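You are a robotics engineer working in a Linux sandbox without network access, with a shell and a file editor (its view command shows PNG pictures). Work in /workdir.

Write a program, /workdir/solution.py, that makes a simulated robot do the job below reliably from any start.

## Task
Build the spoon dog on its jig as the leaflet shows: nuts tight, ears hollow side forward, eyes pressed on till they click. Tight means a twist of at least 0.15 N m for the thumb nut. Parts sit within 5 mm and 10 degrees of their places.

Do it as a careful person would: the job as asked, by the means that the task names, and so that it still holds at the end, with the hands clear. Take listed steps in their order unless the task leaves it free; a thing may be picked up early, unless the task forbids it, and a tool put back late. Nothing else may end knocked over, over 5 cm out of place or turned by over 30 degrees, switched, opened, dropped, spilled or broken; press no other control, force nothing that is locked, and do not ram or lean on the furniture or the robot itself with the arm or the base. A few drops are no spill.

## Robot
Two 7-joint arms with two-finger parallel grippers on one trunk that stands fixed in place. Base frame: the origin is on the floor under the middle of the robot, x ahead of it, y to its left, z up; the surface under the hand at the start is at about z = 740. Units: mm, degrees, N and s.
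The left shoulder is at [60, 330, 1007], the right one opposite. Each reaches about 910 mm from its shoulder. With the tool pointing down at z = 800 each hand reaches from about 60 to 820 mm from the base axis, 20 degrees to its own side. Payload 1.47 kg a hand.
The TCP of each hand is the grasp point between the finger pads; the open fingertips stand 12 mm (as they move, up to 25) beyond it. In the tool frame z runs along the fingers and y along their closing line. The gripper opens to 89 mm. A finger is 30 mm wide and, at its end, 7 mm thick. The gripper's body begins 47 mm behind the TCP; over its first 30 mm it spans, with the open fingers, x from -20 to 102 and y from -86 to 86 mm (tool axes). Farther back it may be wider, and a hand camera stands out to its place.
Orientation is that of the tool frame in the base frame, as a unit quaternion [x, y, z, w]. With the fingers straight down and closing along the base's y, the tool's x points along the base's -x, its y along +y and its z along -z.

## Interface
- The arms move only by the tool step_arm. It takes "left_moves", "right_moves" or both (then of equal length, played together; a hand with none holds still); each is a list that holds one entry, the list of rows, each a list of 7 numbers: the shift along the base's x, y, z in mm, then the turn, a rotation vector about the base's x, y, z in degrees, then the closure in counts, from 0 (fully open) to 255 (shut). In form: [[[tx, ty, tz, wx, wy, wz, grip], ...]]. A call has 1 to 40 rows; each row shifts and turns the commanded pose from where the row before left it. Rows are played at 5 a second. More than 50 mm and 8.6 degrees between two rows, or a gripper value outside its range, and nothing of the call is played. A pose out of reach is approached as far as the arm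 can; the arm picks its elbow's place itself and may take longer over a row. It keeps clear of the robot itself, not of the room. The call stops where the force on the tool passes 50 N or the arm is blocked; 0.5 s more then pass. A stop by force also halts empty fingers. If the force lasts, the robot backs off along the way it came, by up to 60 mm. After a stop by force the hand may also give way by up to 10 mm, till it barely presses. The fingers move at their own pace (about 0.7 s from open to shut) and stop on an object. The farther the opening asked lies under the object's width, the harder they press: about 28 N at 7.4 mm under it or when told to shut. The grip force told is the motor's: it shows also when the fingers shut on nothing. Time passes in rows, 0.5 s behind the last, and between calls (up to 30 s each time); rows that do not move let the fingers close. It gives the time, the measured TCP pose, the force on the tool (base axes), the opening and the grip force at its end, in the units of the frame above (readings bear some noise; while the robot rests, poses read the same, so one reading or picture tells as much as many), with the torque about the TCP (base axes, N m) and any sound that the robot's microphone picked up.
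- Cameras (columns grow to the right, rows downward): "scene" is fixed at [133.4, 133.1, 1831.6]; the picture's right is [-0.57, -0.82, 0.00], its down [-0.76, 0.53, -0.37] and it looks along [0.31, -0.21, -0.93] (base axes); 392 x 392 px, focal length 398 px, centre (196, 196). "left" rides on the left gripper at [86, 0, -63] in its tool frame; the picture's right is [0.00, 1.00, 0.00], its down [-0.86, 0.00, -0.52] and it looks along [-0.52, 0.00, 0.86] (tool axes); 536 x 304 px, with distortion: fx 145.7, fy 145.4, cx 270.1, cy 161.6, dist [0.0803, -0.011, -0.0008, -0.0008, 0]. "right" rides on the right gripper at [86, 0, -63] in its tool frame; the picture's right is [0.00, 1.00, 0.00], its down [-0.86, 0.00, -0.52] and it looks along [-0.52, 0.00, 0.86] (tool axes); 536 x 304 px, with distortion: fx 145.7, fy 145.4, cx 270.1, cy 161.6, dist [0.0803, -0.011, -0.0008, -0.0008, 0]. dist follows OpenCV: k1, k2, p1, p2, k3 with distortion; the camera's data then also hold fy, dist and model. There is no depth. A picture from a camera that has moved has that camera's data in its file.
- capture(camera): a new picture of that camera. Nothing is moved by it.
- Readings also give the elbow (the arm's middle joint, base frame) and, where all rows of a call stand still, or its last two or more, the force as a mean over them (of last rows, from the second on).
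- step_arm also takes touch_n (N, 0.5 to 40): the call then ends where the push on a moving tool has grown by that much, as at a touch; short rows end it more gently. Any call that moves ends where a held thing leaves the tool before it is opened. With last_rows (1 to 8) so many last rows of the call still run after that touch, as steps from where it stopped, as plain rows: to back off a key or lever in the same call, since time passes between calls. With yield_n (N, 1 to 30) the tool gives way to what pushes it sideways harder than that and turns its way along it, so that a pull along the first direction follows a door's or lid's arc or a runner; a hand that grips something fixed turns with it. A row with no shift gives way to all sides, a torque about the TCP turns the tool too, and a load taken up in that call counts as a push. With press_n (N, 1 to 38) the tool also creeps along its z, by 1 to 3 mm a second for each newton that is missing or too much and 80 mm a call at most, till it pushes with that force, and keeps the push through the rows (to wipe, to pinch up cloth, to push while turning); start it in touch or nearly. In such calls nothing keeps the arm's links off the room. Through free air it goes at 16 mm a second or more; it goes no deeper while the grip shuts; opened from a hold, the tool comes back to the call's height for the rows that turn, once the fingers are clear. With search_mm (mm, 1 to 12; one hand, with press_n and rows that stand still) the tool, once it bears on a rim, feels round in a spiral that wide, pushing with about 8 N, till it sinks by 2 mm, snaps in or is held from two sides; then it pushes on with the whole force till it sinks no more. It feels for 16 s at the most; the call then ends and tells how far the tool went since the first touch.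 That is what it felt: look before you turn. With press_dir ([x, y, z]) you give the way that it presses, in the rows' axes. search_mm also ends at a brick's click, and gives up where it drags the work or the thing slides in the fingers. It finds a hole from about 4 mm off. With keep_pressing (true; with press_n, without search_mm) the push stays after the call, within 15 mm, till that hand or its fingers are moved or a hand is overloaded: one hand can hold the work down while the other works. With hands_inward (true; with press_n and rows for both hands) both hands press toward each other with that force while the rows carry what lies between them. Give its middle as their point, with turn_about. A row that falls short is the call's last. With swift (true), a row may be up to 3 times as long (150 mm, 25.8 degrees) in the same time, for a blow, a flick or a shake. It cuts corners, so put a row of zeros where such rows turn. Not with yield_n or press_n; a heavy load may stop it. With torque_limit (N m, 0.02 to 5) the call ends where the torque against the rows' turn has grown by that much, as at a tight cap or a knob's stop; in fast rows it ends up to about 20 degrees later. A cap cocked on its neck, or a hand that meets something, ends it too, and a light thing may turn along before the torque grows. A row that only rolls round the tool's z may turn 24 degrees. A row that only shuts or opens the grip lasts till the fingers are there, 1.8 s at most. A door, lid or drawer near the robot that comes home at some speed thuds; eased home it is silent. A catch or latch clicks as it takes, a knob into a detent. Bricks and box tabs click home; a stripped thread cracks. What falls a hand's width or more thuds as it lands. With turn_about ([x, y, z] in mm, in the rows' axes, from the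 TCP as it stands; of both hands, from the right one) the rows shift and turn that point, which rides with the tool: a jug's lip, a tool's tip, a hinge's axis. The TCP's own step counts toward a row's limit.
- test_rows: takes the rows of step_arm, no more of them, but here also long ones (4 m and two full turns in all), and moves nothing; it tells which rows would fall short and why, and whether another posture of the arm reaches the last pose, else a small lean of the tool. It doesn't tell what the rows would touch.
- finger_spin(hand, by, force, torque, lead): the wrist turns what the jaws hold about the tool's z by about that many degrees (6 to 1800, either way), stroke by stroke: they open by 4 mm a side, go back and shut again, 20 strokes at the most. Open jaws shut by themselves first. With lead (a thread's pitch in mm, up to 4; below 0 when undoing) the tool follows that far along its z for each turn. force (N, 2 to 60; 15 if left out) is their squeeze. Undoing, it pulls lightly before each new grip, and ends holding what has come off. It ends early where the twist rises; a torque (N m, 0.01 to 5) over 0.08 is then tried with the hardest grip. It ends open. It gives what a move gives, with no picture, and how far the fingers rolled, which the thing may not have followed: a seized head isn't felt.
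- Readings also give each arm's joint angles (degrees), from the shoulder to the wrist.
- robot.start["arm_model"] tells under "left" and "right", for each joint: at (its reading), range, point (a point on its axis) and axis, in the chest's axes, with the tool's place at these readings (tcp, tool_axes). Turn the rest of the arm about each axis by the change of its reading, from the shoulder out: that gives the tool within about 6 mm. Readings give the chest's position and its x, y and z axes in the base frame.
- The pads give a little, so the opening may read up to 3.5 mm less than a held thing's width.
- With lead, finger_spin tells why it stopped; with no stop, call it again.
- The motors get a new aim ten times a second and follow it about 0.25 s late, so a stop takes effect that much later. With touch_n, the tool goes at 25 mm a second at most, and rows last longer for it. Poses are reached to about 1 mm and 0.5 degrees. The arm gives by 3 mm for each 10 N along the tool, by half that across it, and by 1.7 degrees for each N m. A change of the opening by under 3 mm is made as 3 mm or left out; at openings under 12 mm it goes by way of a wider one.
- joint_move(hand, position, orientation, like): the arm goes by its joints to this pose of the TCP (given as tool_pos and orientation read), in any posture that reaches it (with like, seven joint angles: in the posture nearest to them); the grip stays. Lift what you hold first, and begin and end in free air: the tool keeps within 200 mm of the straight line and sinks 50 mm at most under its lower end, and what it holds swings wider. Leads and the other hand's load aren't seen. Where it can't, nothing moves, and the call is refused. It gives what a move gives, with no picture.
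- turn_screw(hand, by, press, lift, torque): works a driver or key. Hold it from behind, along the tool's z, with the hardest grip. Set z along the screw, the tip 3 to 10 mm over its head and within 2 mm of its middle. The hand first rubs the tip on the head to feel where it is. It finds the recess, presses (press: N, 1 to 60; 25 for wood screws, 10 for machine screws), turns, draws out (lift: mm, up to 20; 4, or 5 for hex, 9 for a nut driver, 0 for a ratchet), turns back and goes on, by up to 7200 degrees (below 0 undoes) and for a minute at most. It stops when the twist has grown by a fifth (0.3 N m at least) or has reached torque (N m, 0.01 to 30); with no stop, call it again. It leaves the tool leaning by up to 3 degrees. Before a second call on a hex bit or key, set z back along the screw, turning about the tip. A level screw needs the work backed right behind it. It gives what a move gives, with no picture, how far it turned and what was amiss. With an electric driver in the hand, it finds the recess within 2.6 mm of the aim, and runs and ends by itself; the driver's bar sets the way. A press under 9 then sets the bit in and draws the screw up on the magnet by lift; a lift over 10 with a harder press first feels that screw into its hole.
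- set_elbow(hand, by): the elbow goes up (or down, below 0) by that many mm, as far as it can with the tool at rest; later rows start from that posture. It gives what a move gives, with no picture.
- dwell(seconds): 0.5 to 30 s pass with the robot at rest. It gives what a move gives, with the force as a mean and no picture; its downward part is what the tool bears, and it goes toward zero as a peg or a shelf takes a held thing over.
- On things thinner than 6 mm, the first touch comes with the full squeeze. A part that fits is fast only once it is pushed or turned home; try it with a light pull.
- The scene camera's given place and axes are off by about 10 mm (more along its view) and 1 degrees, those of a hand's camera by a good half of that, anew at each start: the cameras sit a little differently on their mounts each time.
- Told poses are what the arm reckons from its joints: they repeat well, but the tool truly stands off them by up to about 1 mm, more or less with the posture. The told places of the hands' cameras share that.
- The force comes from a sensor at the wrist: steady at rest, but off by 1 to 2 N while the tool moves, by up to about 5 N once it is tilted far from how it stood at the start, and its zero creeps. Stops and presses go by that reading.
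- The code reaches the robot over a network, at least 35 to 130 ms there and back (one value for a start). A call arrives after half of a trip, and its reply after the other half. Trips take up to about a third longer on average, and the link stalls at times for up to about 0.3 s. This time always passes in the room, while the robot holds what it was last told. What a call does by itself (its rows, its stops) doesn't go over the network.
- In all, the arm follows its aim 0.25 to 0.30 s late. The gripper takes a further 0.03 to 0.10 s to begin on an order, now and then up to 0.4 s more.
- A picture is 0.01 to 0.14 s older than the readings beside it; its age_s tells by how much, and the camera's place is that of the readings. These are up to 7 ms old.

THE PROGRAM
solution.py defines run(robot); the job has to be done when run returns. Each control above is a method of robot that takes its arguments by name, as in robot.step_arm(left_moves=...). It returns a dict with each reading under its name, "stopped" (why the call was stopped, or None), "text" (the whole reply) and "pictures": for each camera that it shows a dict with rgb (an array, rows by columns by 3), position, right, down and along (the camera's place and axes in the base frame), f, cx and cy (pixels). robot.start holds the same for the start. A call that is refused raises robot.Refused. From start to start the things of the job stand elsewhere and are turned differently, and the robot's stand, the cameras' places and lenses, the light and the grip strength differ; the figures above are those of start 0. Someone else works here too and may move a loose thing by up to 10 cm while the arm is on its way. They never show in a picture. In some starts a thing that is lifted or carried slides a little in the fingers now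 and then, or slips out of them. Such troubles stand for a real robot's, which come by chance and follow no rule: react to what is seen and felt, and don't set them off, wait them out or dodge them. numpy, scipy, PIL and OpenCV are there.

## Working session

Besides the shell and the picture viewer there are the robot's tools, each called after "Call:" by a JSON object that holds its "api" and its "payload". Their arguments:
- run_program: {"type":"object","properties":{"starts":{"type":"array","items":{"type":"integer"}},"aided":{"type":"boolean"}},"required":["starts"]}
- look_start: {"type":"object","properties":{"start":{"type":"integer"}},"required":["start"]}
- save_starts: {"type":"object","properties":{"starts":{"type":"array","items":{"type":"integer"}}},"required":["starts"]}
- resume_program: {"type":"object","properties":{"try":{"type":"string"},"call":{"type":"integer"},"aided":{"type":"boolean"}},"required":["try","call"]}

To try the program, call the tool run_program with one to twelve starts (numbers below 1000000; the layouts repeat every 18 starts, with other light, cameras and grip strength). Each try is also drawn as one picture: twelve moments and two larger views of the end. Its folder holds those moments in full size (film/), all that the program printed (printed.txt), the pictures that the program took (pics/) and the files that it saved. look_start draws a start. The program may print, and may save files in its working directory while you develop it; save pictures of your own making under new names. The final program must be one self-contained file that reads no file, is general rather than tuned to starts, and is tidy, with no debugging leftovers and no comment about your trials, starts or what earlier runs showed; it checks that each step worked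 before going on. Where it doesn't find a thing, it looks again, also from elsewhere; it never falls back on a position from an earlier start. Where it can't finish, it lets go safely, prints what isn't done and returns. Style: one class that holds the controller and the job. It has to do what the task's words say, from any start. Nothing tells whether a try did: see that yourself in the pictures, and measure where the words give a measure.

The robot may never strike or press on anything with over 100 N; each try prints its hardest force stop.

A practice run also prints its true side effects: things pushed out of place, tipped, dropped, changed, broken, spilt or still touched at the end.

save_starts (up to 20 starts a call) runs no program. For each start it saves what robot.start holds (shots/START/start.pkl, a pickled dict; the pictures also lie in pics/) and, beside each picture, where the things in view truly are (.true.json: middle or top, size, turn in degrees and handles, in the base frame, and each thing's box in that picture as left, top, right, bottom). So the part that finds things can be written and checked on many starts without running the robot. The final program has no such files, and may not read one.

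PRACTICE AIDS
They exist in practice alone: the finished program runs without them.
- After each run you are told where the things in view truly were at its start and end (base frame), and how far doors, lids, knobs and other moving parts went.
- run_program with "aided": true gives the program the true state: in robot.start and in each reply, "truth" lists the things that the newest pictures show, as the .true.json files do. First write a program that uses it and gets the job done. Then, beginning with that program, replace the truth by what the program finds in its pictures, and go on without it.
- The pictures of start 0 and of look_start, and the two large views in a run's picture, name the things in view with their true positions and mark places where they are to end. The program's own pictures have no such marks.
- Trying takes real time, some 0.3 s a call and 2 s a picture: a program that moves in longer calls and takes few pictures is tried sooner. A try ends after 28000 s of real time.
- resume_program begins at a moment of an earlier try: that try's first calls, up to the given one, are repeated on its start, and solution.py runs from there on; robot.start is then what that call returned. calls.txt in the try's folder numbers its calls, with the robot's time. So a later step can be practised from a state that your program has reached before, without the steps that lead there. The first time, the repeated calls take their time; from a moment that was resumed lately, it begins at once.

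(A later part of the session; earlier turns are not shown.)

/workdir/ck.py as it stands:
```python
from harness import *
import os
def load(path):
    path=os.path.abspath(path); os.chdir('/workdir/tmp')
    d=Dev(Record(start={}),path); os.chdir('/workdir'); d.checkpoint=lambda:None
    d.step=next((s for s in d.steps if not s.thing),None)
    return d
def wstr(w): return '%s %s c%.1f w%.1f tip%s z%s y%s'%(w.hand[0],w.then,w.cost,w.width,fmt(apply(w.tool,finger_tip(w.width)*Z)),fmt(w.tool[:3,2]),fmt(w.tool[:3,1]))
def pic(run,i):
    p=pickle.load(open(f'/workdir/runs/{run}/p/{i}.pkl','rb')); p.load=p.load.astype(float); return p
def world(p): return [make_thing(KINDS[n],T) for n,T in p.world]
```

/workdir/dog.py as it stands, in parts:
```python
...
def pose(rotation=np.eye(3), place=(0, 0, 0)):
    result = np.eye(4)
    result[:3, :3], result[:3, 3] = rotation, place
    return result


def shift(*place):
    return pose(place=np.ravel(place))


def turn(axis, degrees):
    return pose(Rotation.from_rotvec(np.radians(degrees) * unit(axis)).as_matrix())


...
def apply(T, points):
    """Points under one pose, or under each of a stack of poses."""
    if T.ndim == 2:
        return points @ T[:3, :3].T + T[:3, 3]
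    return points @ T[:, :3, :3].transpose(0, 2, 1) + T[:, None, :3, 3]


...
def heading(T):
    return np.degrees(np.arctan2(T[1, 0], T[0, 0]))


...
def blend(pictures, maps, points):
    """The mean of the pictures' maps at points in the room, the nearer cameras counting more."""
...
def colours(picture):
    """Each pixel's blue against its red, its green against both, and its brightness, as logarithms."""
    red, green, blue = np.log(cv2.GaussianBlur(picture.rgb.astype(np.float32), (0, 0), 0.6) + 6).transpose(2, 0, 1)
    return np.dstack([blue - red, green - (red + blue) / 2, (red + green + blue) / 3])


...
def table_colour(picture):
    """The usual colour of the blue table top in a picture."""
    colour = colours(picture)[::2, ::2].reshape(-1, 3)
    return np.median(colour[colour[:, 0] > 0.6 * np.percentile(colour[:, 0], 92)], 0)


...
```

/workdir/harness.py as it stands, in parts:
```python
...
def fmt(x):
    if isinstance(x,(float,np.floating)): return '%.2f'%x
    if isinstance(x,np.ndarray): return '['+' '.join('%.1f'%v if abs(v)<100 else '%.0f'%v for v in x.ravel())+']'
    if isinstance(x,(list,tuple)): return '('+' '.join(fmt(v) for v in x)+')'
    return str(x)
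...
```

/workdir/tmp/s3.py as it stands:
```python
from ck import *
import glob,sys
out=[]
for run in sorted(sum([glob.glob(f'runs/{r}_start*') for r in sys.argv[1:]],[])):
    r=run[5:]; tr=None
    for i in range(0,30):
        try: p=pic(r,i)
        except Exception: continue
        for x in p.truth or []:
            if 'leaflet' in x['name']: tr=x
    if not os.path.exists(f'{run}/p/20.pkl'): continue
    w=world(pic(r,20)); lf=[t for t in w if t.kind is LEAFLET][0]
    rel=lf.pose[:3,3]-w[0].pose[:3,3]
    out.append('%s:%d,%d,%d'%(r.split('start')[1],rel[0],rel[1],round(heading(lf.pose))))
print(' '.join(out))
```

```bash
cd /workdir && export OPENBLAS_NUM_THREADS=1 OMP_NUM_THREADS=1; W=170 X="agree\|elbow\|board\|watch\|route\|truth\|first fit\|tight\|at grasp\|absent" ./lg 051_start127 0 900 | cut -c1-160 | awk -F'[][ ]' '$2<1152' | tail -n 150
```

```text
[519 p122] ===== left front leg
[519 p122] way left front leg right mount 3.76 width 15.70 tip [3.5 6.1 105] z [-0.0 -0.0 -1.0] leans (0 0)
[532 p125] locate left front leg 0.68 was 0.67 [0.3 -0.7 0.1 -0.1 -0.1 -0.4]
[535 p125] closed 15.90 for 15.70 (0.20 0.30 -0.20)
[535 p125] lift 0 8.04 8.04 12.00
[536 p125] --- mount
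[540 p125] heard thud
[540 p125] stopped step_arm stopped in row 25 (right hand): the held thing left the tool; the commanded pose is now the measured one
[541 p125] TROUBLE the left front leg slipped out of the fingers
[559 p129] found ((left front leg 0.62 [454 204 778]))
[568 p132] closely left front leg 0.62 0.62 [454 205 778] up [-0.2 -0.9 0.2] moved 2.52
[568 p132] way left front leg left set down 11.86 width 15.70 tip [0.0 -3.5 99.6] z [0.0 0.7 -0.7] leans (33 45)
[576 p135] locate left front leg 0.61 was 0.62 [-2.3 1.7 -0.8 -1.1 0.9 5.0]
[576 p135] TROUBLE no room for the fingers at the left front leg
[576 p135] way left front leg left mount 9.82 width 13.40 tip [0.0 -22.8 82.7] z [0.0 0.7 -0.7] leans (36 45)
[587 p138] locate left front leg 0.62 was 0.62 [-0.2 0.3 0.6 0.8 -0.3 0.6]
[590 p138] closed 2.30 for 13.40 (-0.10 -0.30 0.30)
[590 p138] lift 2 -5.12 -0.86 8.95
[591 p138] --- mount
[591 p138] blocked travel no clear way for the left hand
[591 p138] TROUBLE no clear way for the left hand
[591 p138] --- mount
[591 p138] blocked travel no clear way for the left hand
[591 p138] TROUBLE no clear way for the left hand
[591 p138] way left front leg left set down 8.04 width 13.40 tip [-0.1 -22.5 82.3] z [-0.0 0.7 -0.7] leans (45)
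[602 p140] blocked travel no clear way for the right hand
[612 p141] in hand left front leg 7 -30 0.61 442 [-5.5 -2.3 2.7] [-1.1 -52.9 2.8]
[612 p141] way left front leg left set down 6.81 width 13.40 tip [-1.8 -33.5 90.4] z [0.0 -0.1 -1.0] leans (8)
[626 p144] in hand left front leg 0 0 0.52 586 [1.4 2.7 -0.0] [0.6 -0.8 -0.5]
[628 p144] set down left front leg [-0.1 -0.6 -0.3]
[642 p147] closely left front leg 0.62 0.57 [310 95.8 795] up [-0.0 0.0 1.0] moved 0.99
[642 p147] way left front leg right set down 6.96 width 15.70 tip [0.0 0.0 100] z [0.0 0.0 -1.0] leans (0 0)
[656 p150] locate left front leg 0.64 was 0.57 [-0.7 -0.1 -0.4 -0.4 -0.1 -0.5]
[659 p150] closed 14.80 for 15.70 (-0.30 0.10 0.30)
[659 p150] lift 0 7.86 7.86 12.00
[660 p150] way left front leg right set down 6.76 width 15.70 tip [-0.0 0.2 100] z [-0.0 0.0 -1.0] leans (0)
[673 p153] in hand left front leg 0 0 0.63 649 [0.2 -0.2 -1.0] [0.2 -0.2 -0.1]
[675 p153] set down left front leg [-0.0 -0.7 -0.5]
[677 p153] way left front leg right mount 3.76 width 15.70 tip [3.5 6.1 105] z [-0.0 -0.0 -1.0] leans (0 0)
[686 p156] locate left front leg 0.61 was 0.57 [-0.3 -0.4 -0.3 0.2 -0.1 -0.4]
[689 p156] closed 15.90 for 15.70 (-0.10 0.60 0.60)
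[689 p156] lift 0 8.14 8.14 12.00
[690 p156] --- mount
[692 p156] stopped step_arm stopped in row 25 (right hand): the held thing left the tool; the commanded pose is now the measured one
[693 p156] TROUBLE the left front leg slipped out of the fingers
[712 p160] found ((left front leg 0.43 [375 180 795]))
[723 p163] closely left front leg 0.43 0.58 [373 180 795] up [0.0 -0.0 1.0] moved 1.44
[723 p163] way left front leg left mount 3.76 width 15.70 tip [3.5 6.1 105] z [-0.0 -0.0 -1.0] leans (0 0)
[732 p166] locate left front leg 0.63 was 0.58 [-0.5 -0.1 -0.7 0.1 0.3 0.8]
[735 p166] closed 15.70 for 15.70 (0.00 0.10 0.50)
[735 p166] lift 0 7.45 7.45 12.00
[736 p166] --- mount
[743 p169] align spine 0.25 1231 [0.4 -3.8 0.4 -0.0 0.0 0.0]
[758 p171] in hand left front leg 0 0 0.56 956 [0.9 0.2 -1.4] [1.0 0.5 -2.3]
[761 p171]   peck [0.0 0.0] [-0.3 -0.4 23.6]
[763 p171]   peck [0.8 1.4] [1.2 1.2 23.2]
[765 p171]   peck [-0.8 1.9] [-0.3 1.8 22.8]
[767 p171]   peck [-2.5 1.7] [-3.2 2.1 23.1]
[769 p171]   peck [2.7 -1.4] [2.5 -0.5 22.8]
[771 p171]   peck [1.7 -2.7] [2.1 -3.5 22.6]
[773 p171]   peck [-2.7 -2.3] [-2.4 -2.4 22.7]
[775 p171]   peck [0.0 -2.9] [-0.4 -2.6 22.8]
[777 p171]   peck [-2.9 -0.4] [-2.3 -0.4 22.8]
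[779 p171]   peck [2.9 2.9] [2.8 2.7 22.2]
[781 p171]   peck [1.2 2.9] [1.1 3.1 22.6]
[783 p171]   peck [2.9 1.2] [2.6 1.3 21.8]
[784 p171] TROUBLE the left front leg stays 21.8 mm off its seat
[784 p171] --- mount
[791 p174] align spine 0.22 1260 [-1.5 -1.2 0.3 0.0 0.0 0.3]
[791 p174] TROUBLE the spine isn't as it should be
[791 p174] way left front leg left set down 7.26 width 15.70 tip [3.1 5.2 104] z [0.0 -0.0 -1.0] leans (1)
[805 p177] in hand left front leg 0 0 0.62 423 [-0.7 -0.1 0.6] [-1.5 -3.8 1.4]
[805 p177] way left front leg left set down 7.33 width 15.70 tip [3.5 5.9 105] z [0.0 0.0 -1.0] leans (3)
[820 p180] in hand left front leg 0 0 0.58 423 [-0.2 -0.4 0.3] [-0.1 0.8 -0.4]
[822 p180] set down left front leg [-0.1 0.4 -1.5]
[834 p183] closely left front leg 0.58 0.58 [325 35.7 795] up [-0.0 -0.0 1.0] moved 1.28
[834 p183] way left front leg left set down 8.58 width 15.70 tip [0.0 -3.0 101] z [0.0 -0.5 -0.9] leans (30 30)
[841 p186] locate left front leg 0.40 was 0.58 [0.3 -0.1 0.1 0.2 -0.0 0.6]
[844 p186] closed 0.00 for 15.70 (0.00 -0.20 0.30)
[846 p186] TROUBLE the fingers didn't close on the left front leg
[862 p190] found ()
[908 p202] found ()
[935 p211] found ((left front leg 0.60 [343 48.0 771]))
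[944 p214] closely left front leg 0.60 0.59 [342 47.2 772] up [-0.7 -0.7 0.2] moved 2.20
[944 p214] way left front leg left mount 10.81 width 2.40 tip [2.1 -28.0 57.6] z [0.0 0.7 -0.7] leans (45 45)
[952 p215] TROUBLE the left hand didn't get where it was sent: it fell short
[952 p215] way left front leg left mount 12.31 width 2.40 tip [2.1 -28.0 57.6] z [0.0 0.7 -0.7] leans (45 45)
[958 p216] TROUBLE the left hand didn't get where it was sent: it fell short
[958 p216] way left front leg right mount 13.60 width 2.40 tip [1.4 -20.4 68.9] z [0.0 0.9 -0.5] leans (40 60)
[959 p216] would fall short left hand would fall short: row 1, 2, 3, 4 (row 1: the arm would meet the other arm; short by 16.0 mm and 1.0 degrees; another postu
[971 p219] locate left front leg 0.65 was 0.59 [-1.8 0.6 1.3 0.1 -0.1 1.5]
[974 p219] closed 2.30 for 2.40 (-0.20 -0.30 0.50)
[974 p219] lift 0 9.22 9.22 12.00
[975 p219] --- mount
[984 p222] align spine 0.55 1604 [-0.2 -6.7 1.1 0.0 0.1 1.5]
[994 p224] in hand left front leg 0 0 0.55 1137 [-0.9 0.0 2.0] [-2.0 0.8 -1.6]
[997 p224]   peck [0.0 0.0] [0.4 0.6 22.0]
[999 p224]   peck [-0.8 -1.2] [-0.8 -1.3 21.9]
[1001 p224]   peck [-1.7 0.6] [-1.7 0.0 22.0]
[1003 p224]   peck [1.7 -1.5] [1.8 -1.5 21.9]
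[1005 p224]   peck [-1.2 2.9] [-0.8 3.4 21.8]
[1007 p224]   peck [2.9 1.2] [2.4 1.1 13.6]
[1007 p224]   in after 6 left front leg [2.4 1.1 13.6]
[1008 p224]   down [2.8 1.2 6.3] True (-0.20 -0.60 0.80)
[1009 p224]   down [2.6 1.3 6.1] True (-0.30 -0.60 1.00)
[1010 p224]   down [2.9 1.1 6.0] True (-0.40 -0.70 1.20)
[1011 p224]   down [3.0 0.9 5.8] True (-0.10 -0.60 1.40)
[1012 p224]   search [3.8 1.1 4.6]
[1014 p224]   down [3.6 1.4 4.6] True (-0.20 -0.70 0.60)
[1015 p224]   down [4.0 1.8 4.6] True (-0.30 -0.40 1.00)
[1016 p224]   down [4.2 1.7 4.6] True (-0.30 -0.60 1.20)
[1017 p224]   search [3.9 1.6 4.0]
[1019 p224] TROUBLE the left front leg stays 4.4 mm off its seat
[1019 p224] way left front leg right set down 11.16 width 2.40 tip [1.4 -22.2 68.6] z [0.1 0.9 -0.5] leans (61)
[1034 p227] in hand left front leg 0 0 0.56 644 [0.2 0.4 -0.8] [0.4 2.9 0.1]
[1034 p227] way left front leg right set down 11.40 width 2.40 tip [1.8 -20.9 68.5] z [0.1 0.9 -0.4] leans (64)
[1045 p230] in hand left front leg 0 0 0.53 660 [0.1 0.1 -0.0] [0.6 0.0 0.1]
[1047 p230] set down left front leg [1.0 0.5 -0.1]
[1061 p233] closely left front leg 0.59 0.56 [295 185 795] up [0.0 0.0 1.0] moved 1.58
[1061 p233] way left front leg right set down 8.80 width 15.70 tip [0.0 3.0 101] z [0.0 0.5 -0.9] leans (30 30)
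[1072 p236] locate left front leg 0.66 was 0.56 [1.4 -0.2 -0.5 -0.0 0.1 0.9]
[1075 p236] closed 14.80 for 15.70 (-0.20 0.10 0.30)
[1075 p236] lift 0 7.71 7.71 12.00
[1076 p236] way left front leg right set down 7.89 width 15.70 tip [-0.0 2.4 100] z [-0.0 0.5 -0.9] leans (30)
[1089 p239] in hand left front leg 0 0 0.55 407 [-1.1 -0.2 0.5] [0.8 0.1 0.7]
[1091 p239] set down left front leg [1.0 -0.2 -1.6]
[1093 p239] way left front leg right mount 4.28 width 2.40 tip [2.3 -26.8 54.5] z [0.1 0.5 -0.9] leans (30 30)
[1101 p242] locate left front leg 0.70 was 0.56 [-0.8 0.2 0.3 -0.2 0.1 1.0]
[1104 p242] closed 2.30 for 2.40 (-0.60 0.20 0.50)
[1104 p242] lift 0 7.69 7.69 12.00
[1105 p242] --- mount
[1113 p245] align spine 0.26 1598 [-1.6 -1.0 -1.8 0.0 -0.2 -1.0]
[1122 p247] in hand left front leg 0 0 0.59 1073 [-3.8 -0.1 4.2] [0.3 3.1 -0.2]
[1125 p247]   peck [0.0 0.0] [0.9 0.3 23.3]
[1127 p247]   peck [-1.1 -0.4] [-1.5 0.0 23.2]
[1129 p247]   peck [0.0 -1.7] [0.2 -1.9 22.7]
[1131 p247]   peck [2.4 -1.9] [1.8 -2.0 14.0]
[1131 p247]   in after 4 left front leg [1.8 -2.0 14.0]
[1132 p247]   down [2.1 -1.4 7.6] True (-0.60 -0.80 0.80)
[1133 p247]   down [2.1 -1.6 7.5] True (-0.70 -0.60 0.70)
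[1134 p247]   down [2.4 -1.7 7.2] True (-0.70 -0.30 0.60)
[1135 p247]   down [2.5 -2.0 7.0] True (-0.80 -0.30 1.10)
[1136 p247]   search [2.6 -2.3 5.5]
[1138 p247]   down [1.6 -2.6 5.7] True (-0.60 -0.30 1.00)
[1139 p247]   down [1.9 -2.7 5.8] True (-0.10 0.20 0.80)
[1140 p247]   down [2.0 -2.8 5.7] True (-0.20 0.00 0.90)
[1141 p247]   search [1.2 -3.3 5.2]
[1143 p247] TROUBLE the left front leg stays 5.4 mm off its seat
[1143 p247] --- mount
[1151 p250] align spine 0.27 1609 [3.1 -1.7 1.7 -0.0 0.0 -0.6]
```

```bash
cd /workdir && export OPENBLAS_NUM_THREADS=1 OMP_NUM_THREADS=1; cat tmp/r4.py; ./py tmp/r4.py 051_start127 spine 0 260 | head -40; grep -n "def leaflet_kind" -A8 src/d_models.py
```

```text
from ck import *
import sys
run=sys.argv[1]; name=sys.argv[2]
last=None
for i in range(int(sys.argv[3]),int(sys.argv[4])):
    try: p=pic(run,i)
    except Exception: continue
    ts=[t for t in (p.truth or []) if name in t['name']]
    s=' | '.join('%s %s %s'%(t['name'],t['centre'],(t['yaw'],t['tilt'])) for t in ts)
    if s and s!=last: print(i,p.hand,fmt(p.told[:3,3]),s); last=s
0 left [370 90.1 1070] spoon spine [460.0, 311.0, 767.0] (-89.0, 72)
29 left [400 376 848] spoon spine [480.0, 326.0, 766.0] (-97.0, 94)
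39 left [451 50.1 949] spoon spine [415.0, 54.0, 967.0] (-49.0, 19)
40 right [378 51.8 1063] spoon spine [415.0, 53.0, 968.0] (-49.0, 19)
42 left [454 54.9 959] spoon spine [415.0, 51.0, 971.0] (-46.0, 42)
44 right [513 -28.8 999] spoon spine [415.0, 51.0, 971.0] (-46.0, 43)
45 right [422 17.3 1060] spoon spine [415.0, 51.0, 970.0] (-46.0, 43)
48 right [516 154 953] spoon spine [514.0, 107.0, 911.0] (-90.0, 0)
49 right [427 155 951] spoon spine [425.0, 108.0, 910.0] (-90.0, 0)
50 right [472 203 939] spoon spine [471.0, 156.0, 898.0] (-90.0, 0)
53 right [517 146 931] spoon spine [470.0, 155.0, 869.0] (-90.0, 0)
120 left [484 14.5 916] spoon spine [470.0, 154.0, 869.0] (-90.0, 0)
138 left [345 125 871] spoon spine [459.0, 157.0, 869.0] (-83.0, 5)
171 left [405 140 950] spoon spine [459.0, 155.0, 869.0] (-84.0, 0)
224 right [326 163 852] spoon spine [460.0, 156.0, 869.0] (-84.0, 4)
247 right [378 108 882] spoon spine [460.0, 154.0, 869.0] (-84.0, 3)
252 right [360 105 844] spoon spine [456.0, 154.0, 868.0] (-84.0, 5)
81:def leaflet_kind():
82-    side = np.array([[-2, 0, 0], [158, 0, 256], [200, 0, 0]])
83-    return make_kind("leaflet", loft([side - 211 * Y, side + 211 * Y]), 9.0)
84-
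85-
86-def spoon_board_kind():
87-    top = ((-137.0, 137.0), (-140.0, 140.0))
88-    rests = [box((63, 75), (-6, 6), (0, 16)), box((1.5, 10.5), (-12, 12), (0, 16)), box((0, 44), (-101, -89), (0, 20)),
89-             tube(15, 8, (0, 12), -1, 95), tube(15, 8, (0, 12), 99, 95), lathe([(10, 0), (10, 45)], -96, 95)]
```

```bash
cd /workdir && export OPENBLAS_NUM_THREADS=1 OMP_NUM_THREADS=1; cat tmp/v2.py; ./py tmp/v2.py 051_start127 465,170,840 130 2 120 126 127 128 130 131 132 136 139 167 168 169
```

```text
# v2.py RUN x,y,z half zoom pics... : crops around a point (or 'held')
from ck import *
import cv2,sys
run=sys.argv[1]; half=int(sys.argv[3]); z=float(sys.argv[4]); ims=[]
for i in map(int,sys.argv[5:]):
    p=pic(run,i)
    im=np.ascontiguousarray(p.rgb[...,::-1]).copy()
    if sys.argv[2]=='held':
        name=list(p.held.values())[0][0]; T=max([T for n,T in p.world if n==name],key=lambda T:-min(norm((inv(p.told)@T)[:3,3]-h[1][:3,3]) for h in p.held.values())+T[2,3]*0.01)
        at=apply(T,KINDS[name].middle)
    else: at=np.array(sys.argv[2].split(','),float)
    s=project(p,at[None])[0].clip(0,[535,303]); w=half*4//3
    im=cv2.copyMakeBorder(im,half,half,w,w,0)[int(s[1]):int(s[1])+2*half,int(s[0]):int(s[0])+2*w]
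    im=cv2.resize(im,None,fx=z,fy=z,interpolation=cv2.INTER_CUBIC)
    im=np.uint8(255*(im/255.)**0.7)
    cv2.putText(im,str(i),(5,20),0,0.7,(0,255,255),2)
    ims.append(im)
while len(ims)%3: ims.append(ims[0]*0)
cv2.imwrite('tmp/v.png',np.vstack([np.hstack(ims[k:k+3]) for k in range(0,len(ims),3)]))
```

View /workdir/tmp/v.png

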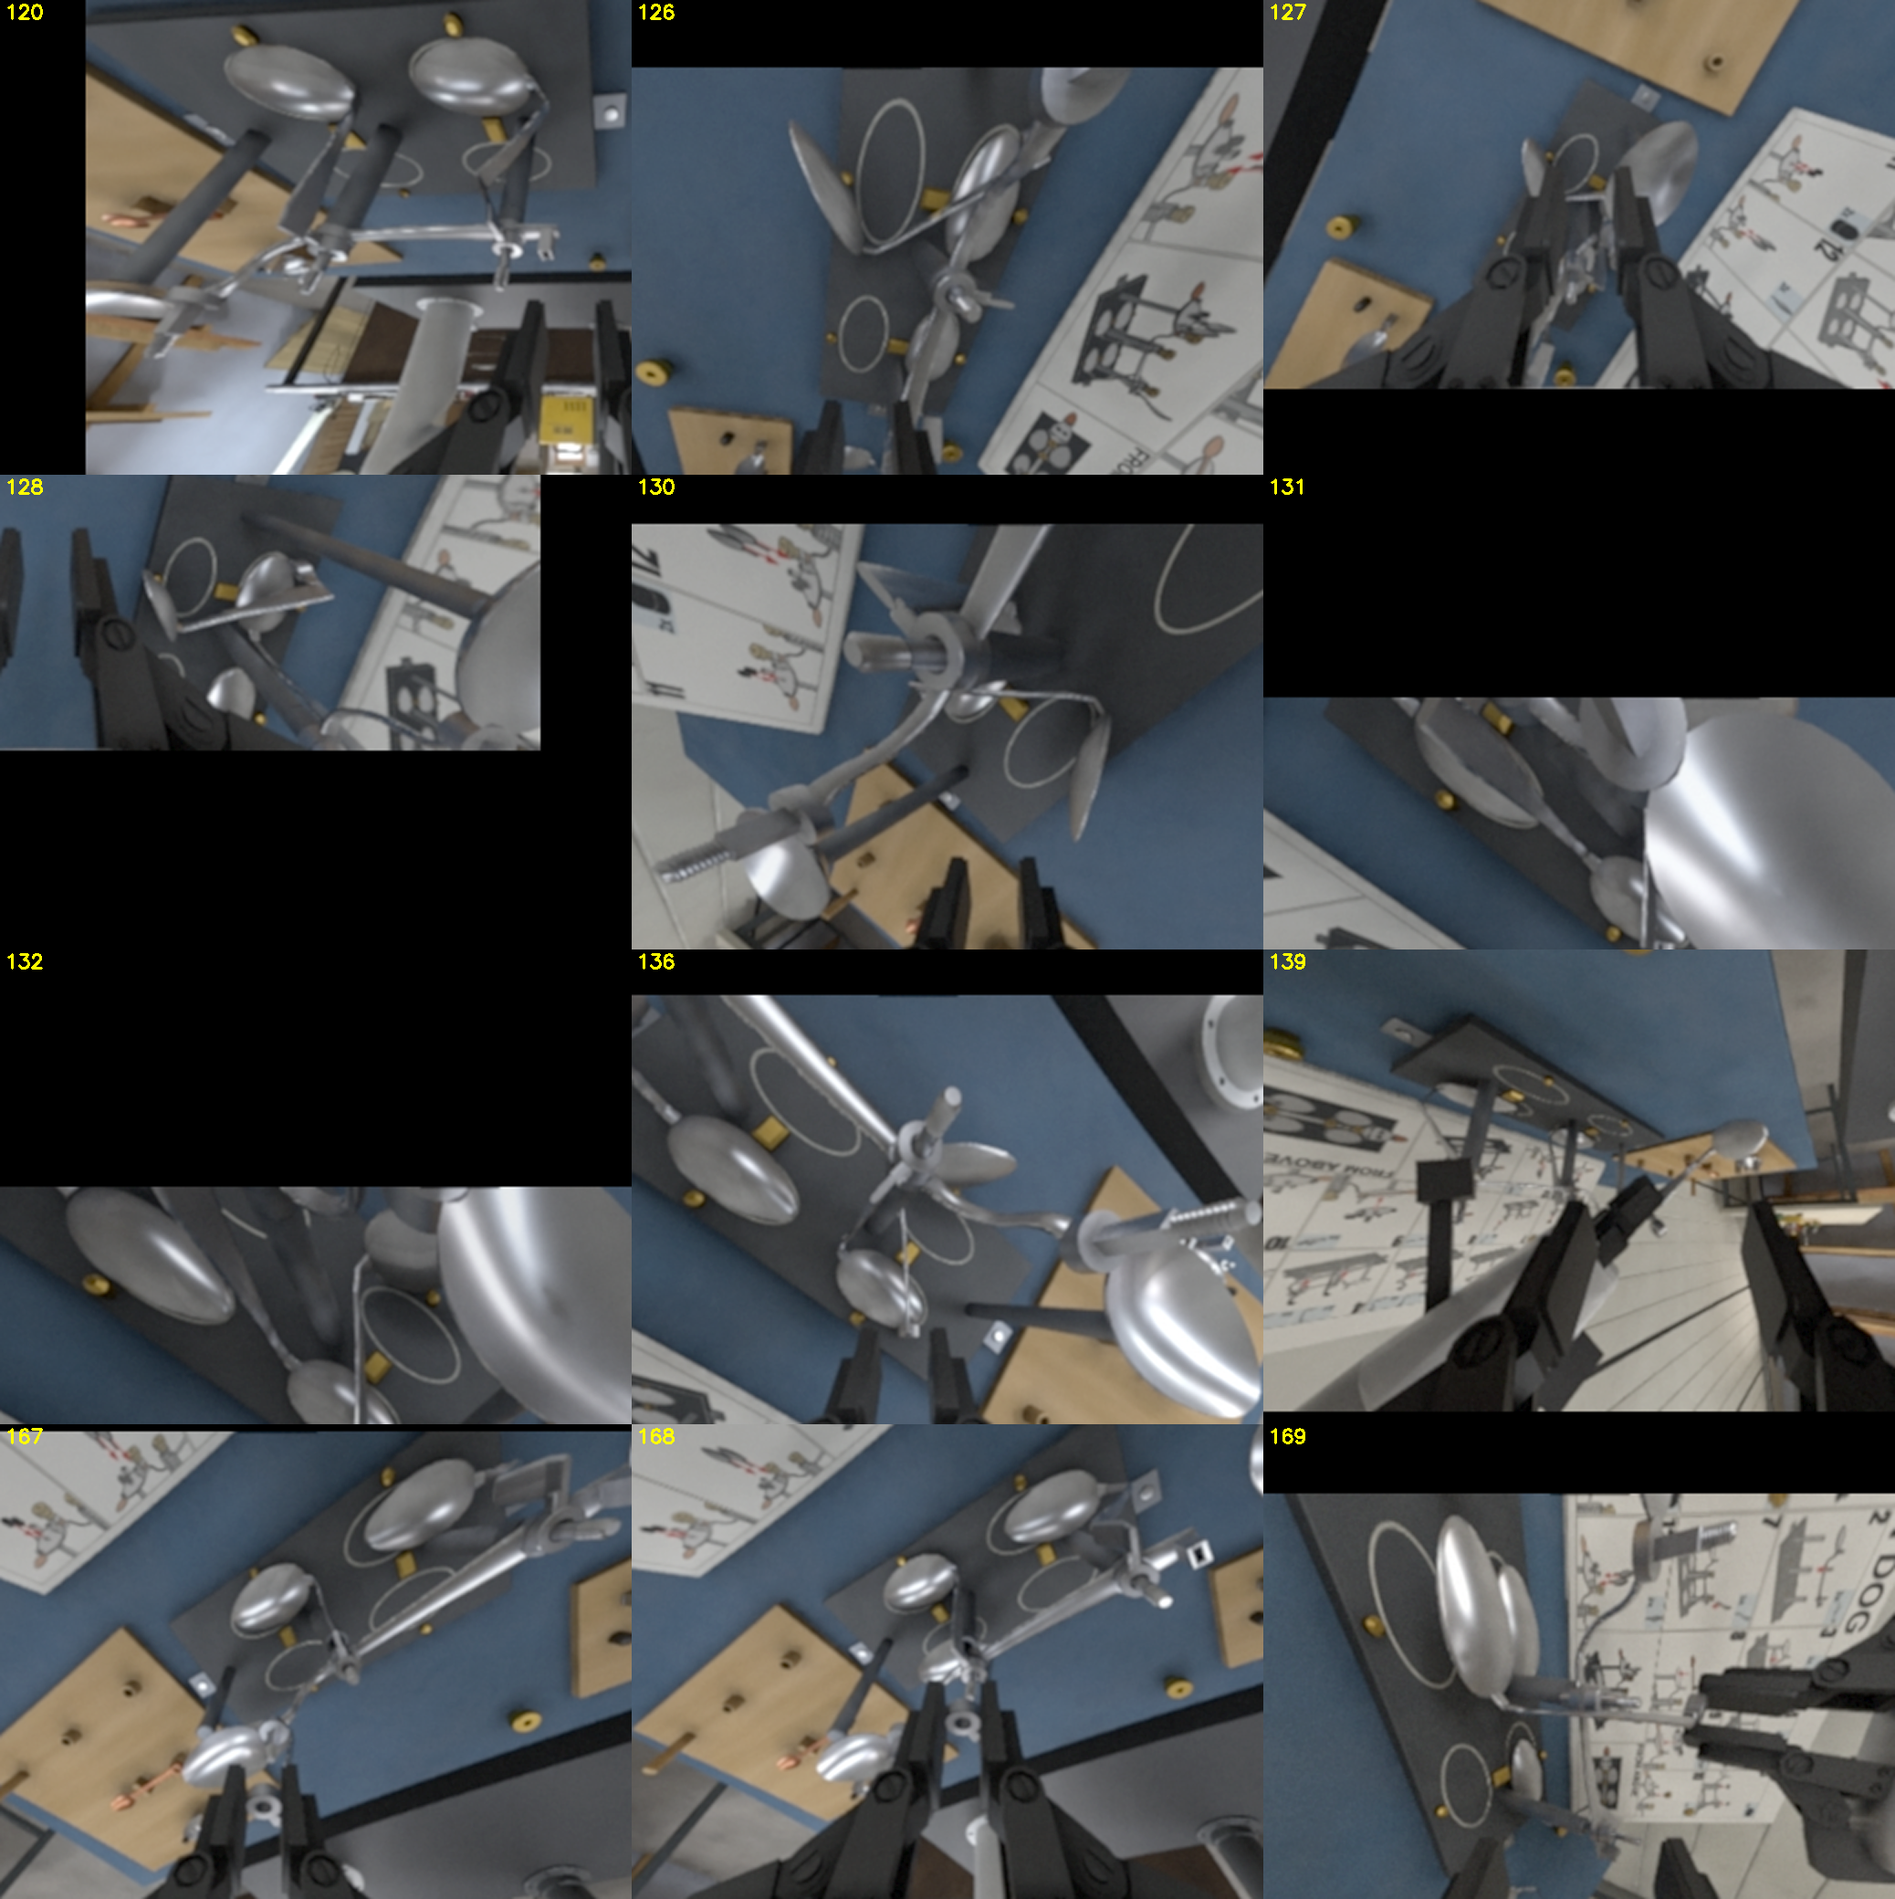

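```bash
cd /workdir && export OPENBLAS_NUM_THREADS=1 OMP_NUM_THREADS=1; ./cl 051_start127 586 598 left | cut -c1-220; W=200 ./lg 051_start127 586 22 | cut -c1-200; sed -n 1,179p src/g_grasp.py | sed -n 1,110p; ls runs/051_start127/*.pkl | head -50 | tr '\n' ' '
```

```text
586 step_arm {} " tool_pos: [527.0, 203.0, 820.8] ft_force: [0.0, -0.4, 0.4] finger_gap: 21.2
588 step_arm {} " tool_pos: [522.8, 201.3, 817.4] ft_force: [-0.6, -0.2, 0.2] finger_gap: 21.2
589 step_arm {'touch_n': 5.0} " tool_pos: [508.7, 198.3, 795.8] ft_force: [-0.2, -0.3, 0.4] finger_gap: 21.2
590 step_arm {} " tool_pos: [508.8, 198.3, 795.8] ft_force: [-0.1, -0.3, 0.3] finger_gap: 2.3
591 step_arm {} " tool_pos: [528.8, 218.6, 830.2] ft_force: [-0.5, -0.2, -0.2] finger_gap: 2.3
593 step_arm {} " tool_pos: [528.8, 218.5, 830.2] ft_force: [-0.5, -0.2, -0.1] finger_gap: 2.3
594 step_arm {'touch_n': 12} " tool_pos: [539.7, 214.3, 919.4] ft_force: [-0.5, 0.7, -0.7] finger_gap: 2.3
595 step_arm {} " tool_pos: [345.2, 124.5, 870.7] ft_force: [-0.3, -0.3, 0.0] finger_gap: 2.3
597 step_arm {} " tool_pos: [345.4, 124.4, 870.8] ft_force: [-0.3, -0.3, 0.0] finger_gap: 2.3
[587 p138] locate left front leg 0.62 was 0.62 [-0.2 0.3 0.6 0.8 -0.3 0.6]
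[589 p138] at grasp left front leg [0.1 -0.5 0.6]
[590 p138] closed 2.30 for 13.40 (-0.10 -0.30 0.30)
[590 p138] lift 2 -5.12 -0.86 8.95
[591 p138] route left 54 none
[591 p138] blocked travel no clear way for the left hand
[591 p138] TROUBLE no clear way for the left hand
[591 p138] route left 54 none
[591 p138] blocked travel no clear way for the left hand
[591 p138] TROUBLE no clear way for the left hand
[591 p138] way left front leg left set down 8.04 width 13.40 tip [-0.1 -22.5 82.3] z [-0.0 0.7 -0.7] leans (45)
[592 p138] route left 68 -10.27
[593 p138] tight left 4.38 [0.0 90.0] 764.15
[602 p140] watch [-4.7 -8.2 3.2] 227.09 own [6.8 -7.1 2.1]
[602 p140] route right 40 none
[602 p140] blocked travel no clear way for the right hand
[606 p141] watch [-4.7 -8.2 3.3] 226.42 own [6.8 -7.1 2.1]
[611 p141] elbow right [25.5 203 59.6] [23.4 63.1 6.5] [0.1 -0.4 0.4]
[612 p141]   first fit 0.09
[612 p141] in hand left front leg 7 -30 0.61 442 [-5.5 -2.3 2.7] [-1.1 -52.9 2.8]
[612 p141]    truth [2.1 1.0 1.3] tilt 53.41 54
[612 p141] way left front leg left set down 6.81 width 13.40 tip [-1.8 -33.5 90.4] z [0.0 -0.1 -1.0] leans (8)


# ---------------------------------------------------------------- grasps and the leaflet's steps

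NUT_TORQUE, PITCH = 0.25, 1.0
MOST_MISSES = 4  # after so many mishaps with one hold, the thing is put down as it is
DOWNWARD = np.array([spin @ turn(Y, lean) @ inv(spin) @ turn(Z, yaw) @ turn(X, 180) for lean in (0, 22, 44)
                     for spin in SPINS[::3 if lean else 24] for yaw in range(0, 360, 20)])


def opening(width):
    """The gap with which the fingers come to a thing and leave it."""
    return round(max(width + 8, 14))


def thinned(points, spacing):
    cells = np.int64(np.floor(points / spacing)) @ [1 << 40, 1 << 20, 1]
    return points[np.unique(cells, return_index=True)[1]]


def around(points, place):
    """The points near a place, the sparser the farther off they are."""
    far = norm(points - place)
    return np.concatenate([points[far < 45], thinned(points[(far >= 45) & (far < 90)], 5.0),
                           thinned(points[(far >= 90) & (far < 420)], 11.0)])


def grasps_at(site, flips):
    """Tool poses that put the pads on a grip site, and how poor a hold each gives."""
    centre, tools, costs = site.line.mean(0), [], []
    level = X if abs(site.closing[2]) > 0.99 else unit(np.cross(site.closing, Z))
    for closing, degrees in itertools.product((site.closing, -site.closing)[:flips], range(0, 360, 15)):
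        way = turn(closing, degrees)[:3, :3] @ level
        axes = np.column_stack([np.cross(closing, way), closing, way])
        x, _, z = ((site.line - centre) @ axes).T
        tips = np.unique(np.round(z.max() * np.array([0.3, 0.7, 1, 1, 1, 1]) + [0, 0, 0.5, 3, 6, 12]))
        for tip, side in itertools.product(tips, (0, -7, 7, -11.5, 11.5, -17, 17)):
            inset = np.minimum(15 - np.abs(x - side), tip - z)
            if (inset > 0.3).mean() > 0.45:
                tools.append(pose(axes, centre) @ shift(side, 0, tip - finger_tip(site.width)))
                costs.append(site.cost + 3 * (inset <= 0.3).mean() + (side / 16) ** 2 + tip / 30
                             + (max(0, 5 - inset[inset > 0.3].mean()) / 2.5) ** 2)
    return np.array(tools), np.array(costs)


def usable(kind, site, tools, cost, low=False):
    """Those of the grasps on a site in which nothing but the pads touches the thing."""
    points = around(kind.points, site.line.mean(0))
    clear = hand_clearance(tools, site.width + 4, points, 2.0)
    tools, cost = tools[clear > 0.9], (cost + 1.5 * (2 - clear))[clear > 0.9]
    free = np.min([hand_clearance(tools @ shift(0, 0, -back), opening(site.width), points, 2.0)
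                   for back in (0, 12, 26)], 0) > 1.5
    return Record(tool=tools[free], cost=cost[free], width=np.full(free.sum(), site.width),
                  centre=np.tile(site.line.mean(0), (free.sum(), 1)), low=np.full(free.sum(), low))


def together(records):
    return Record(**{key: np.concatenate([getattr(each, key) for each in records]) for key in vars(records[0])})


@functools.lru_cache(maxsize=None)
def grasps_of(kind):
    """The grasps of a kind, in its own axes."""
    return together([usable(kind, site, *grasps_at(site, 1 if len(kind.likes) > 1 else 2)) for site in kind.grips])


def over_floor(tool, width, things):
    """The tool pose next to this one with the fingers straight down and their tips just over the floor."""
    outer = opening(width) / 2 + 7
    tips = apply(tool, np.array([(x, y, finger_tip(width)) for x in (-15, 15) for y in (-outer, outer)]))
    height = floor_under(tips, things).max() + 0.45 + max(finger_tip(width), finger_tip(opening(width)))
    return shift(*tips.mean(0)[:2], height) @ turn(Z, heading(tool)) @ turn(X, 180)


def low_grasps(thing, things):
    """More grasps for a thing where it lies flat: with the fingertips on the floor."""
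    for site in thing.grips:
        closing, line = thing.pose[:3, :3] @ site.closing, apply(thing.pose, site.line)
        if len(thing.likes) == 1 and abs(closing[2]) < 0.3 and (line[:, 2] - floor_under(line, things)).mean() < 6:
            start = shift(line.mean(0)) @ turn(Z, np.degrees(np.arctan2(closing[1], closing[0])) + 90) @ turn(X, 180)
            sides = np.repeat([0, -7, 7, -11.5, 11.5], 2)
            tools = np.array([over_floor(start @ turn(Z, 180 * number) @ shift(side, 0, 0), site.width, things)
                              for number, side in enumerate(sides)])
            reach = (apply(inv(tools), line)[..., 2] < finger_tip(site.width) + 0.2).mean(1) > 0.6
            if reach.any():
                cost = site.cost + 2 + (sides[reach] / 16) ** 2
                yield usable(thing.kind, site, inv(thing.pose) @ tools[reach], cost, True)


def rough_grasps(thing, things):
    """More grasps for a thing where it lies, across any part that the fingers can straddle. It may turn in them."""
    points = apply(thing.pose, thing.points)
    corners = np.array([(x, y, finger_tip(10)) for x in (-15, 15) for y in (-14, 14)])
    for spot in thinned(points, 8 + thing.radius / 8):
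        tools = shift(spot) @ DOWNWARD @ shift(0, 0, 5 - finger_tip(10))
        tips = apply(tools, corners)
        tools[:, 2, 3] += np.maximum(0, 1.2 + floor_under(tips, things) - tips[..., 2]).max(1)
        x, y, z = np.moveaxis(apply(inv(tools), points[norm(points - spot) < 60]), -1, 0)
        between = (np.abs(x) < 16) & (np.abs(y) < 30) & (z < finger_tip(10))
        held = between & (np.abs(x) < 12) & (z < finger_tip(10) - 1.5)
        low, high = np.where(between, y, 30).min(1), np.where(between, y, -30).max(1)
        wedge = high - low - np.where(held, y, -30).max(1) + np.where(held, y, 30).min(1)
        tools[:, :3, 3] += tools[:, :3, 1] * (low + high)[:, None] / 2
        for width in (6, 12, 20, 28):
            fits = (held.sum(1) > 8) & (high - low <= width) & (high - low > width - 8)
            if fits.any():
                site = Record(line=apply(inv(thing.pose), spot[None]), width=width)
                cost = 5 + width / 6 + norm(spot - points.mean(0)) / 30 + wedge[fits]
                yield usable(thing.kind, site, inv(thing.pose) @ tools[fits], cost)

runs/051_start127/c1019.pkl runs/051_start127/c1034.pkl runs/051_start127/c105.pkl runs/051_start127/c1061.pkl runs/051_start127/c1076.pkl runs/051_start127/c1093.pkl runs/051_start127/c1105.pkl runs/051_start127/c1143.pkl runs/051_start127/c1182.pkl runs/051_start127/c119.pkl runs/051_start127/c1198.pkl runs/051_start127/c1257.pkl runs/051_start127/c1271.pkl runs/051_start127/c1317.pkl runs/051_start127/c1342.pkl runs/051_start127/c1356.pkl runs/051_start127/c1419.pkl runs/051_start127/c146.pkl runs/051_start127/c158.pkl runs/051_start127/c1583.pkl runs/051_start127/c175.pkl runs/051_start127/c1762.pkl runs/051_start127/c1935.pkl runs/051_start127/c200.pkl runs/051_start127/c2100.pkl runs/051_start127/c2183.pkl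 runs/051_start127/c229.pkl runs/051_start127/c2350.pkl runs/051_start127/c245.pkl runs/051_start127/c2493.pkl runs/051_start127/c2613.pkl runs/051_start127/c2654.pkl runs/051_start127/c274.pkl runs/051_start127/c2817.pkl runs/051_start127/c2829.pkl runs/051_start127/c291.pkl runs/051_start127/c3002.pkl runs/051_start127/c3156.pkl runs/051_start127/c3205.pkl runs/051_start127/c3378.pkl runs/051_start127/c393.pkl runs/051_start127/c433.pkl runs/051_start127/c446.pkl runs/051_start127/c480.pkl runs/051_start127/c519.pkl runs/051_start127/c536.pkl runs/051_start127/c568.pkl runs/051_start127/c576.pkl runs/051_start127/c591.pkl runs/051_start127/c612.pkl 
```

```bash
cd /workdir && export OPENBLAS_NUM_THREADS=1 OMP_NUM_THREADS=1
cat > tmp/s5.py <<'E'
from ck import *
import glob,sys,json
for n in range(18):
    tr={}
    for f in glob.glob(f'shots/{n}/pics/*.true.json')+glob.glob(f'shots/{n}/*.true.json'):
        d=json.load(open(f)); d=d if isinstance(d,list) else d.get('things',d)
        for x in d: tr[x['name']]=x
    l=[v for k,v in tr.items() if 'leaflet' in k]; j=[v for k,v in tr.items() if 'jig' in k]
    print(n,[ {k:v for k,v in x.items() if k in('centre','middle','top','yaw','size')} for x in l+j])
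E
./py tmp/s5.py | cut -c1-230; ./py tmp/s3.py 047 049 051
```

```text
0 []
1 []
2 []
3 []
4 []
5 []
6 []
7 []
8 []
9 []
10 []
11 []
12 []
13 []
14 []
15 []
16 []
17 []
86:131,-13,1 87:121,-12,-1 88:125,-15,-1 89:132,-12,0 90:130,-14,1 91:131,-14,1 92:127,-11,1 93:123,-11,1 94:119,-30,1 95:120,-27,0 96:120,-9,-1 97:110,5,0 110:128,-15,0 111:129,-11,1 112:121,-31,1 113:116,-26,-1 114:119,-7,-1 115:114,16,0 116:103,23,3 117:121,26,2 118:121,-7,0 119:114,52,-1 120:131,-14,0 121:109,16,-4 122:125,-15,-1 123:126,-10,0 124:127,-10,1 125:132,-11,0 126:131,-11,0 127:130,-11,0 128:131,-82,1 129:130,-13,1 130:119,-29,1 131:120,-26,-1 132:124,-10,0 133:121,18,1
```

```bash
cd /workdir && export OPENBLAS_NUM_THREADS=1 OMP_NUM_THREADS=1; ls shots shots/2 shots/2/pics | head -40; cat > tmp/s5.py <<'E'
from ck import *
import glob,sys,json
for r in ['051_start%d'%s for s in range(122,134)]+['049_start%d'%s for s in range(110,122)]:
    tr={}
    for i in range(0,30):
        try: p=pic(r,i)
        except Exception: continue
        for x in p.truth or []: tr.setdefault(x['name'],x)
    l=[v for k,v in tr.items() if 'leaflet' in k]; j=[v for k,v in tr.items() if 'jig' in k]
    w=world(pic(r,20)); lf=[t for t in w if t.kind is LEAFLET][0]
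    print(r,[(x['centre'],x['yaw']) for x in l+j], fmt(lf.pose[:3,3]),round(heading(lf.pose)),fmt(w[0].pose[:3,3]))
E
./py tmp/s5.py | cut -c1-200
```

```text
shots:
0
1
10
11
12
13
14
15
16
17
2
3
4
5
6
7
8
9

shots/2:
pics
start.pkl

shots/2/pics:
000_left.json
000_left.png
000_left.true.json
000_right.json
000_right.png
000_right.true.json
000_scene.json
000_scene.png
000_scene.true.json
051_start122 [([749.0, 140.0, 873.0], -90.0)] [645 139 740] -1 [520 154 751]
051_start123 [] [697 43.1 740] 0 [570 53.2 751]
051_start124 [([699.0, 140.0, 873.0], -90.0)] [597 144 740] 1 [470 154 753]
051_start125 [] [603 191 740] 0 [470 203 752]
051_start126 [([749.0, 40.0, 873.0], -90.0)] [651 42.5 740] 0 [520 54.1 752]
051_start127 [] [601 143 740] 0 [471 154 752]
051_start128 [] [701 19.8 740] 1 [570 103 752]
051_start129 [] [749 89.6 740] 1 [619 103 752]
051_start130 [([840.0, 176.0, 873.0], -89.0)] [739 174 740] 1 [620 204 752]
051_start131 [] [691 26.3 740] -1 [570 52.9 752]
051_start132 [([843.0, 91.0, 873.0], -90.0)] [745 93.3 740] 0 [620 104 752]
051_start133 [([733.0, 212.0, 873.0], -90.0)] [641 222 740] 1 [520 204 752]
049_start110 [] [700 88.2 740] 0 [571 104 751]
049_start111 [([849.0, 90.0, 873.0], -90.0)] [749 91.6 740] 1 [620 103 752]
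049_start112 [([840.0, 175.0, 873.0], -89.0)] [743 172 740] 1 [621 203 752]
049_start113 [] [686 27.1 740] -1 [569 53.7 752]
049_start114 [([843.0, 91.0, 873.0], -90.0)] [740 95.6 740] -1 [620 103 752]
049_start115 [] [635 219 740] 0 [521 203 751]
049_start116 [([779.0, 179.0, 873.0], -89.0)] [673 177 740] 3 [569 154 751]
049_start117 [] [641 30.3 740] 2 [520 3.5 752]
049_start118 [([899.0, 240.0, 873.0], -90.0)] [791 245 740] 0 [670 253 752]
049_start119 [] [585 156 740] -1 [470 104 752]
049_start120 [([699.0, 90.0, 873.0], -90.0)] [600 88.6 740] 0 [469 103 752]
049_start121 [] [580 19.8 740] -4 [470 3.5 752]
```

```bash
cd /workdir && export OPENBLAS_NUM_THREADS=1 OMP_NUM_THREADS=1; cat > tmp/s6.py <<'E'
from ck import *
import sys,time
def parts(pictures,jig):
    white = []
    for picture in pictures:
        colour, table = colours(picture), table_colour(picture)
        white.append(np.float32((np.abs(colour[..., 0]) < 0.4 * table[0]) & (colour[..., 2] > table[2] + 0.2)))
    start = shift(jig.pose[0, 3] + 120, jig.pose[1, 3] - 13, TABLE)
    across = np.linspace(-205, 205, 21)
    lean = turn(Y, 32)
    inner = apply(lean, np.array([[0, y, z] for y in across for z in (4, 10, 16, 40)]
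                                 + [[0, y, z] for y in (-205, -200, 200, 205) for z in range(20, 160, 14)]))
    outer = np.array([[x, y, 0] for y in across for x in (-5, -12)])
    outer = np.vstack([outer, apply(lean, np.array([[0, y, z] for y in (-216, 216) for z in range(20, 160, 10)]))])
    def merit(guesses):
        T = np.array([start @ shift(x, y, 0) @ turn(Z, degrees) for x, y, degrees in guesses])
        return blend(pictures, white, apply(T, inner)).mean(1) - blend(pictures, white, apply(T, outer)).mean(1)
    return merit,white
r=sys.argv[1]
jig=world(pic(r,20))[0]
for n in (6,14,26):
    pics=[pic(r,i) for i in range(n)]
    m,white=parts(pics,jig)
    print(n,[(y-13,round(float(m([(x,y,a) for x in range(0,20,3) for a in (-1,0,1)]).max()),2)) for y in range(-90,50,10)])
ims=[np.hstack([p.rgb[...,::-1],np.uint8(np.dstack([w]*3)*255)]) for p,w in zip(pics[:6],white)]
cv2.imwrite('tmp/v.png',cv2.resize(np.vstack([np.hstack(ims[k:k+2]) for k in (0,2,4)]),None,fx=.7,fy=.7))
E
./py tmp/s6.py 051_start128
```

```text
6 [(-103, 0.12), (-93, 0.17), (-83, 0.16), (-73, 0.07), (-63, 0.08), (-53, 0.1), (-43, 0.11), (-33, 0.14), (-23, 0.16), (-13, 0.14), (-3, 0.09), (7, 0.16), (17, 0.12), (27, 0.12)]
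14 [(-103, 0.07), (-93, 0.1), (-83, 0.08), (-73, 0.02), (-63, 0.02), (-53, 0.05), (-43, 0.06), (-33, 0.08), (-23, 0.08), (-13, 0.06), (-3, 0.04), (7, 0.08), (17, 0.06), (27, 0.06)]
26 [(-103, 0.07), (-93, 0.07), (-83, 0.07), (-73, 0.07), (-63, 0.04), (-53, 0.05), (-43, 0.07), (-33, 0.08), (-23, 0.08), (-13, 0.07), (-3, 0.07), (7, 0.08), (17, 0.07), (27, 0.07)]
```

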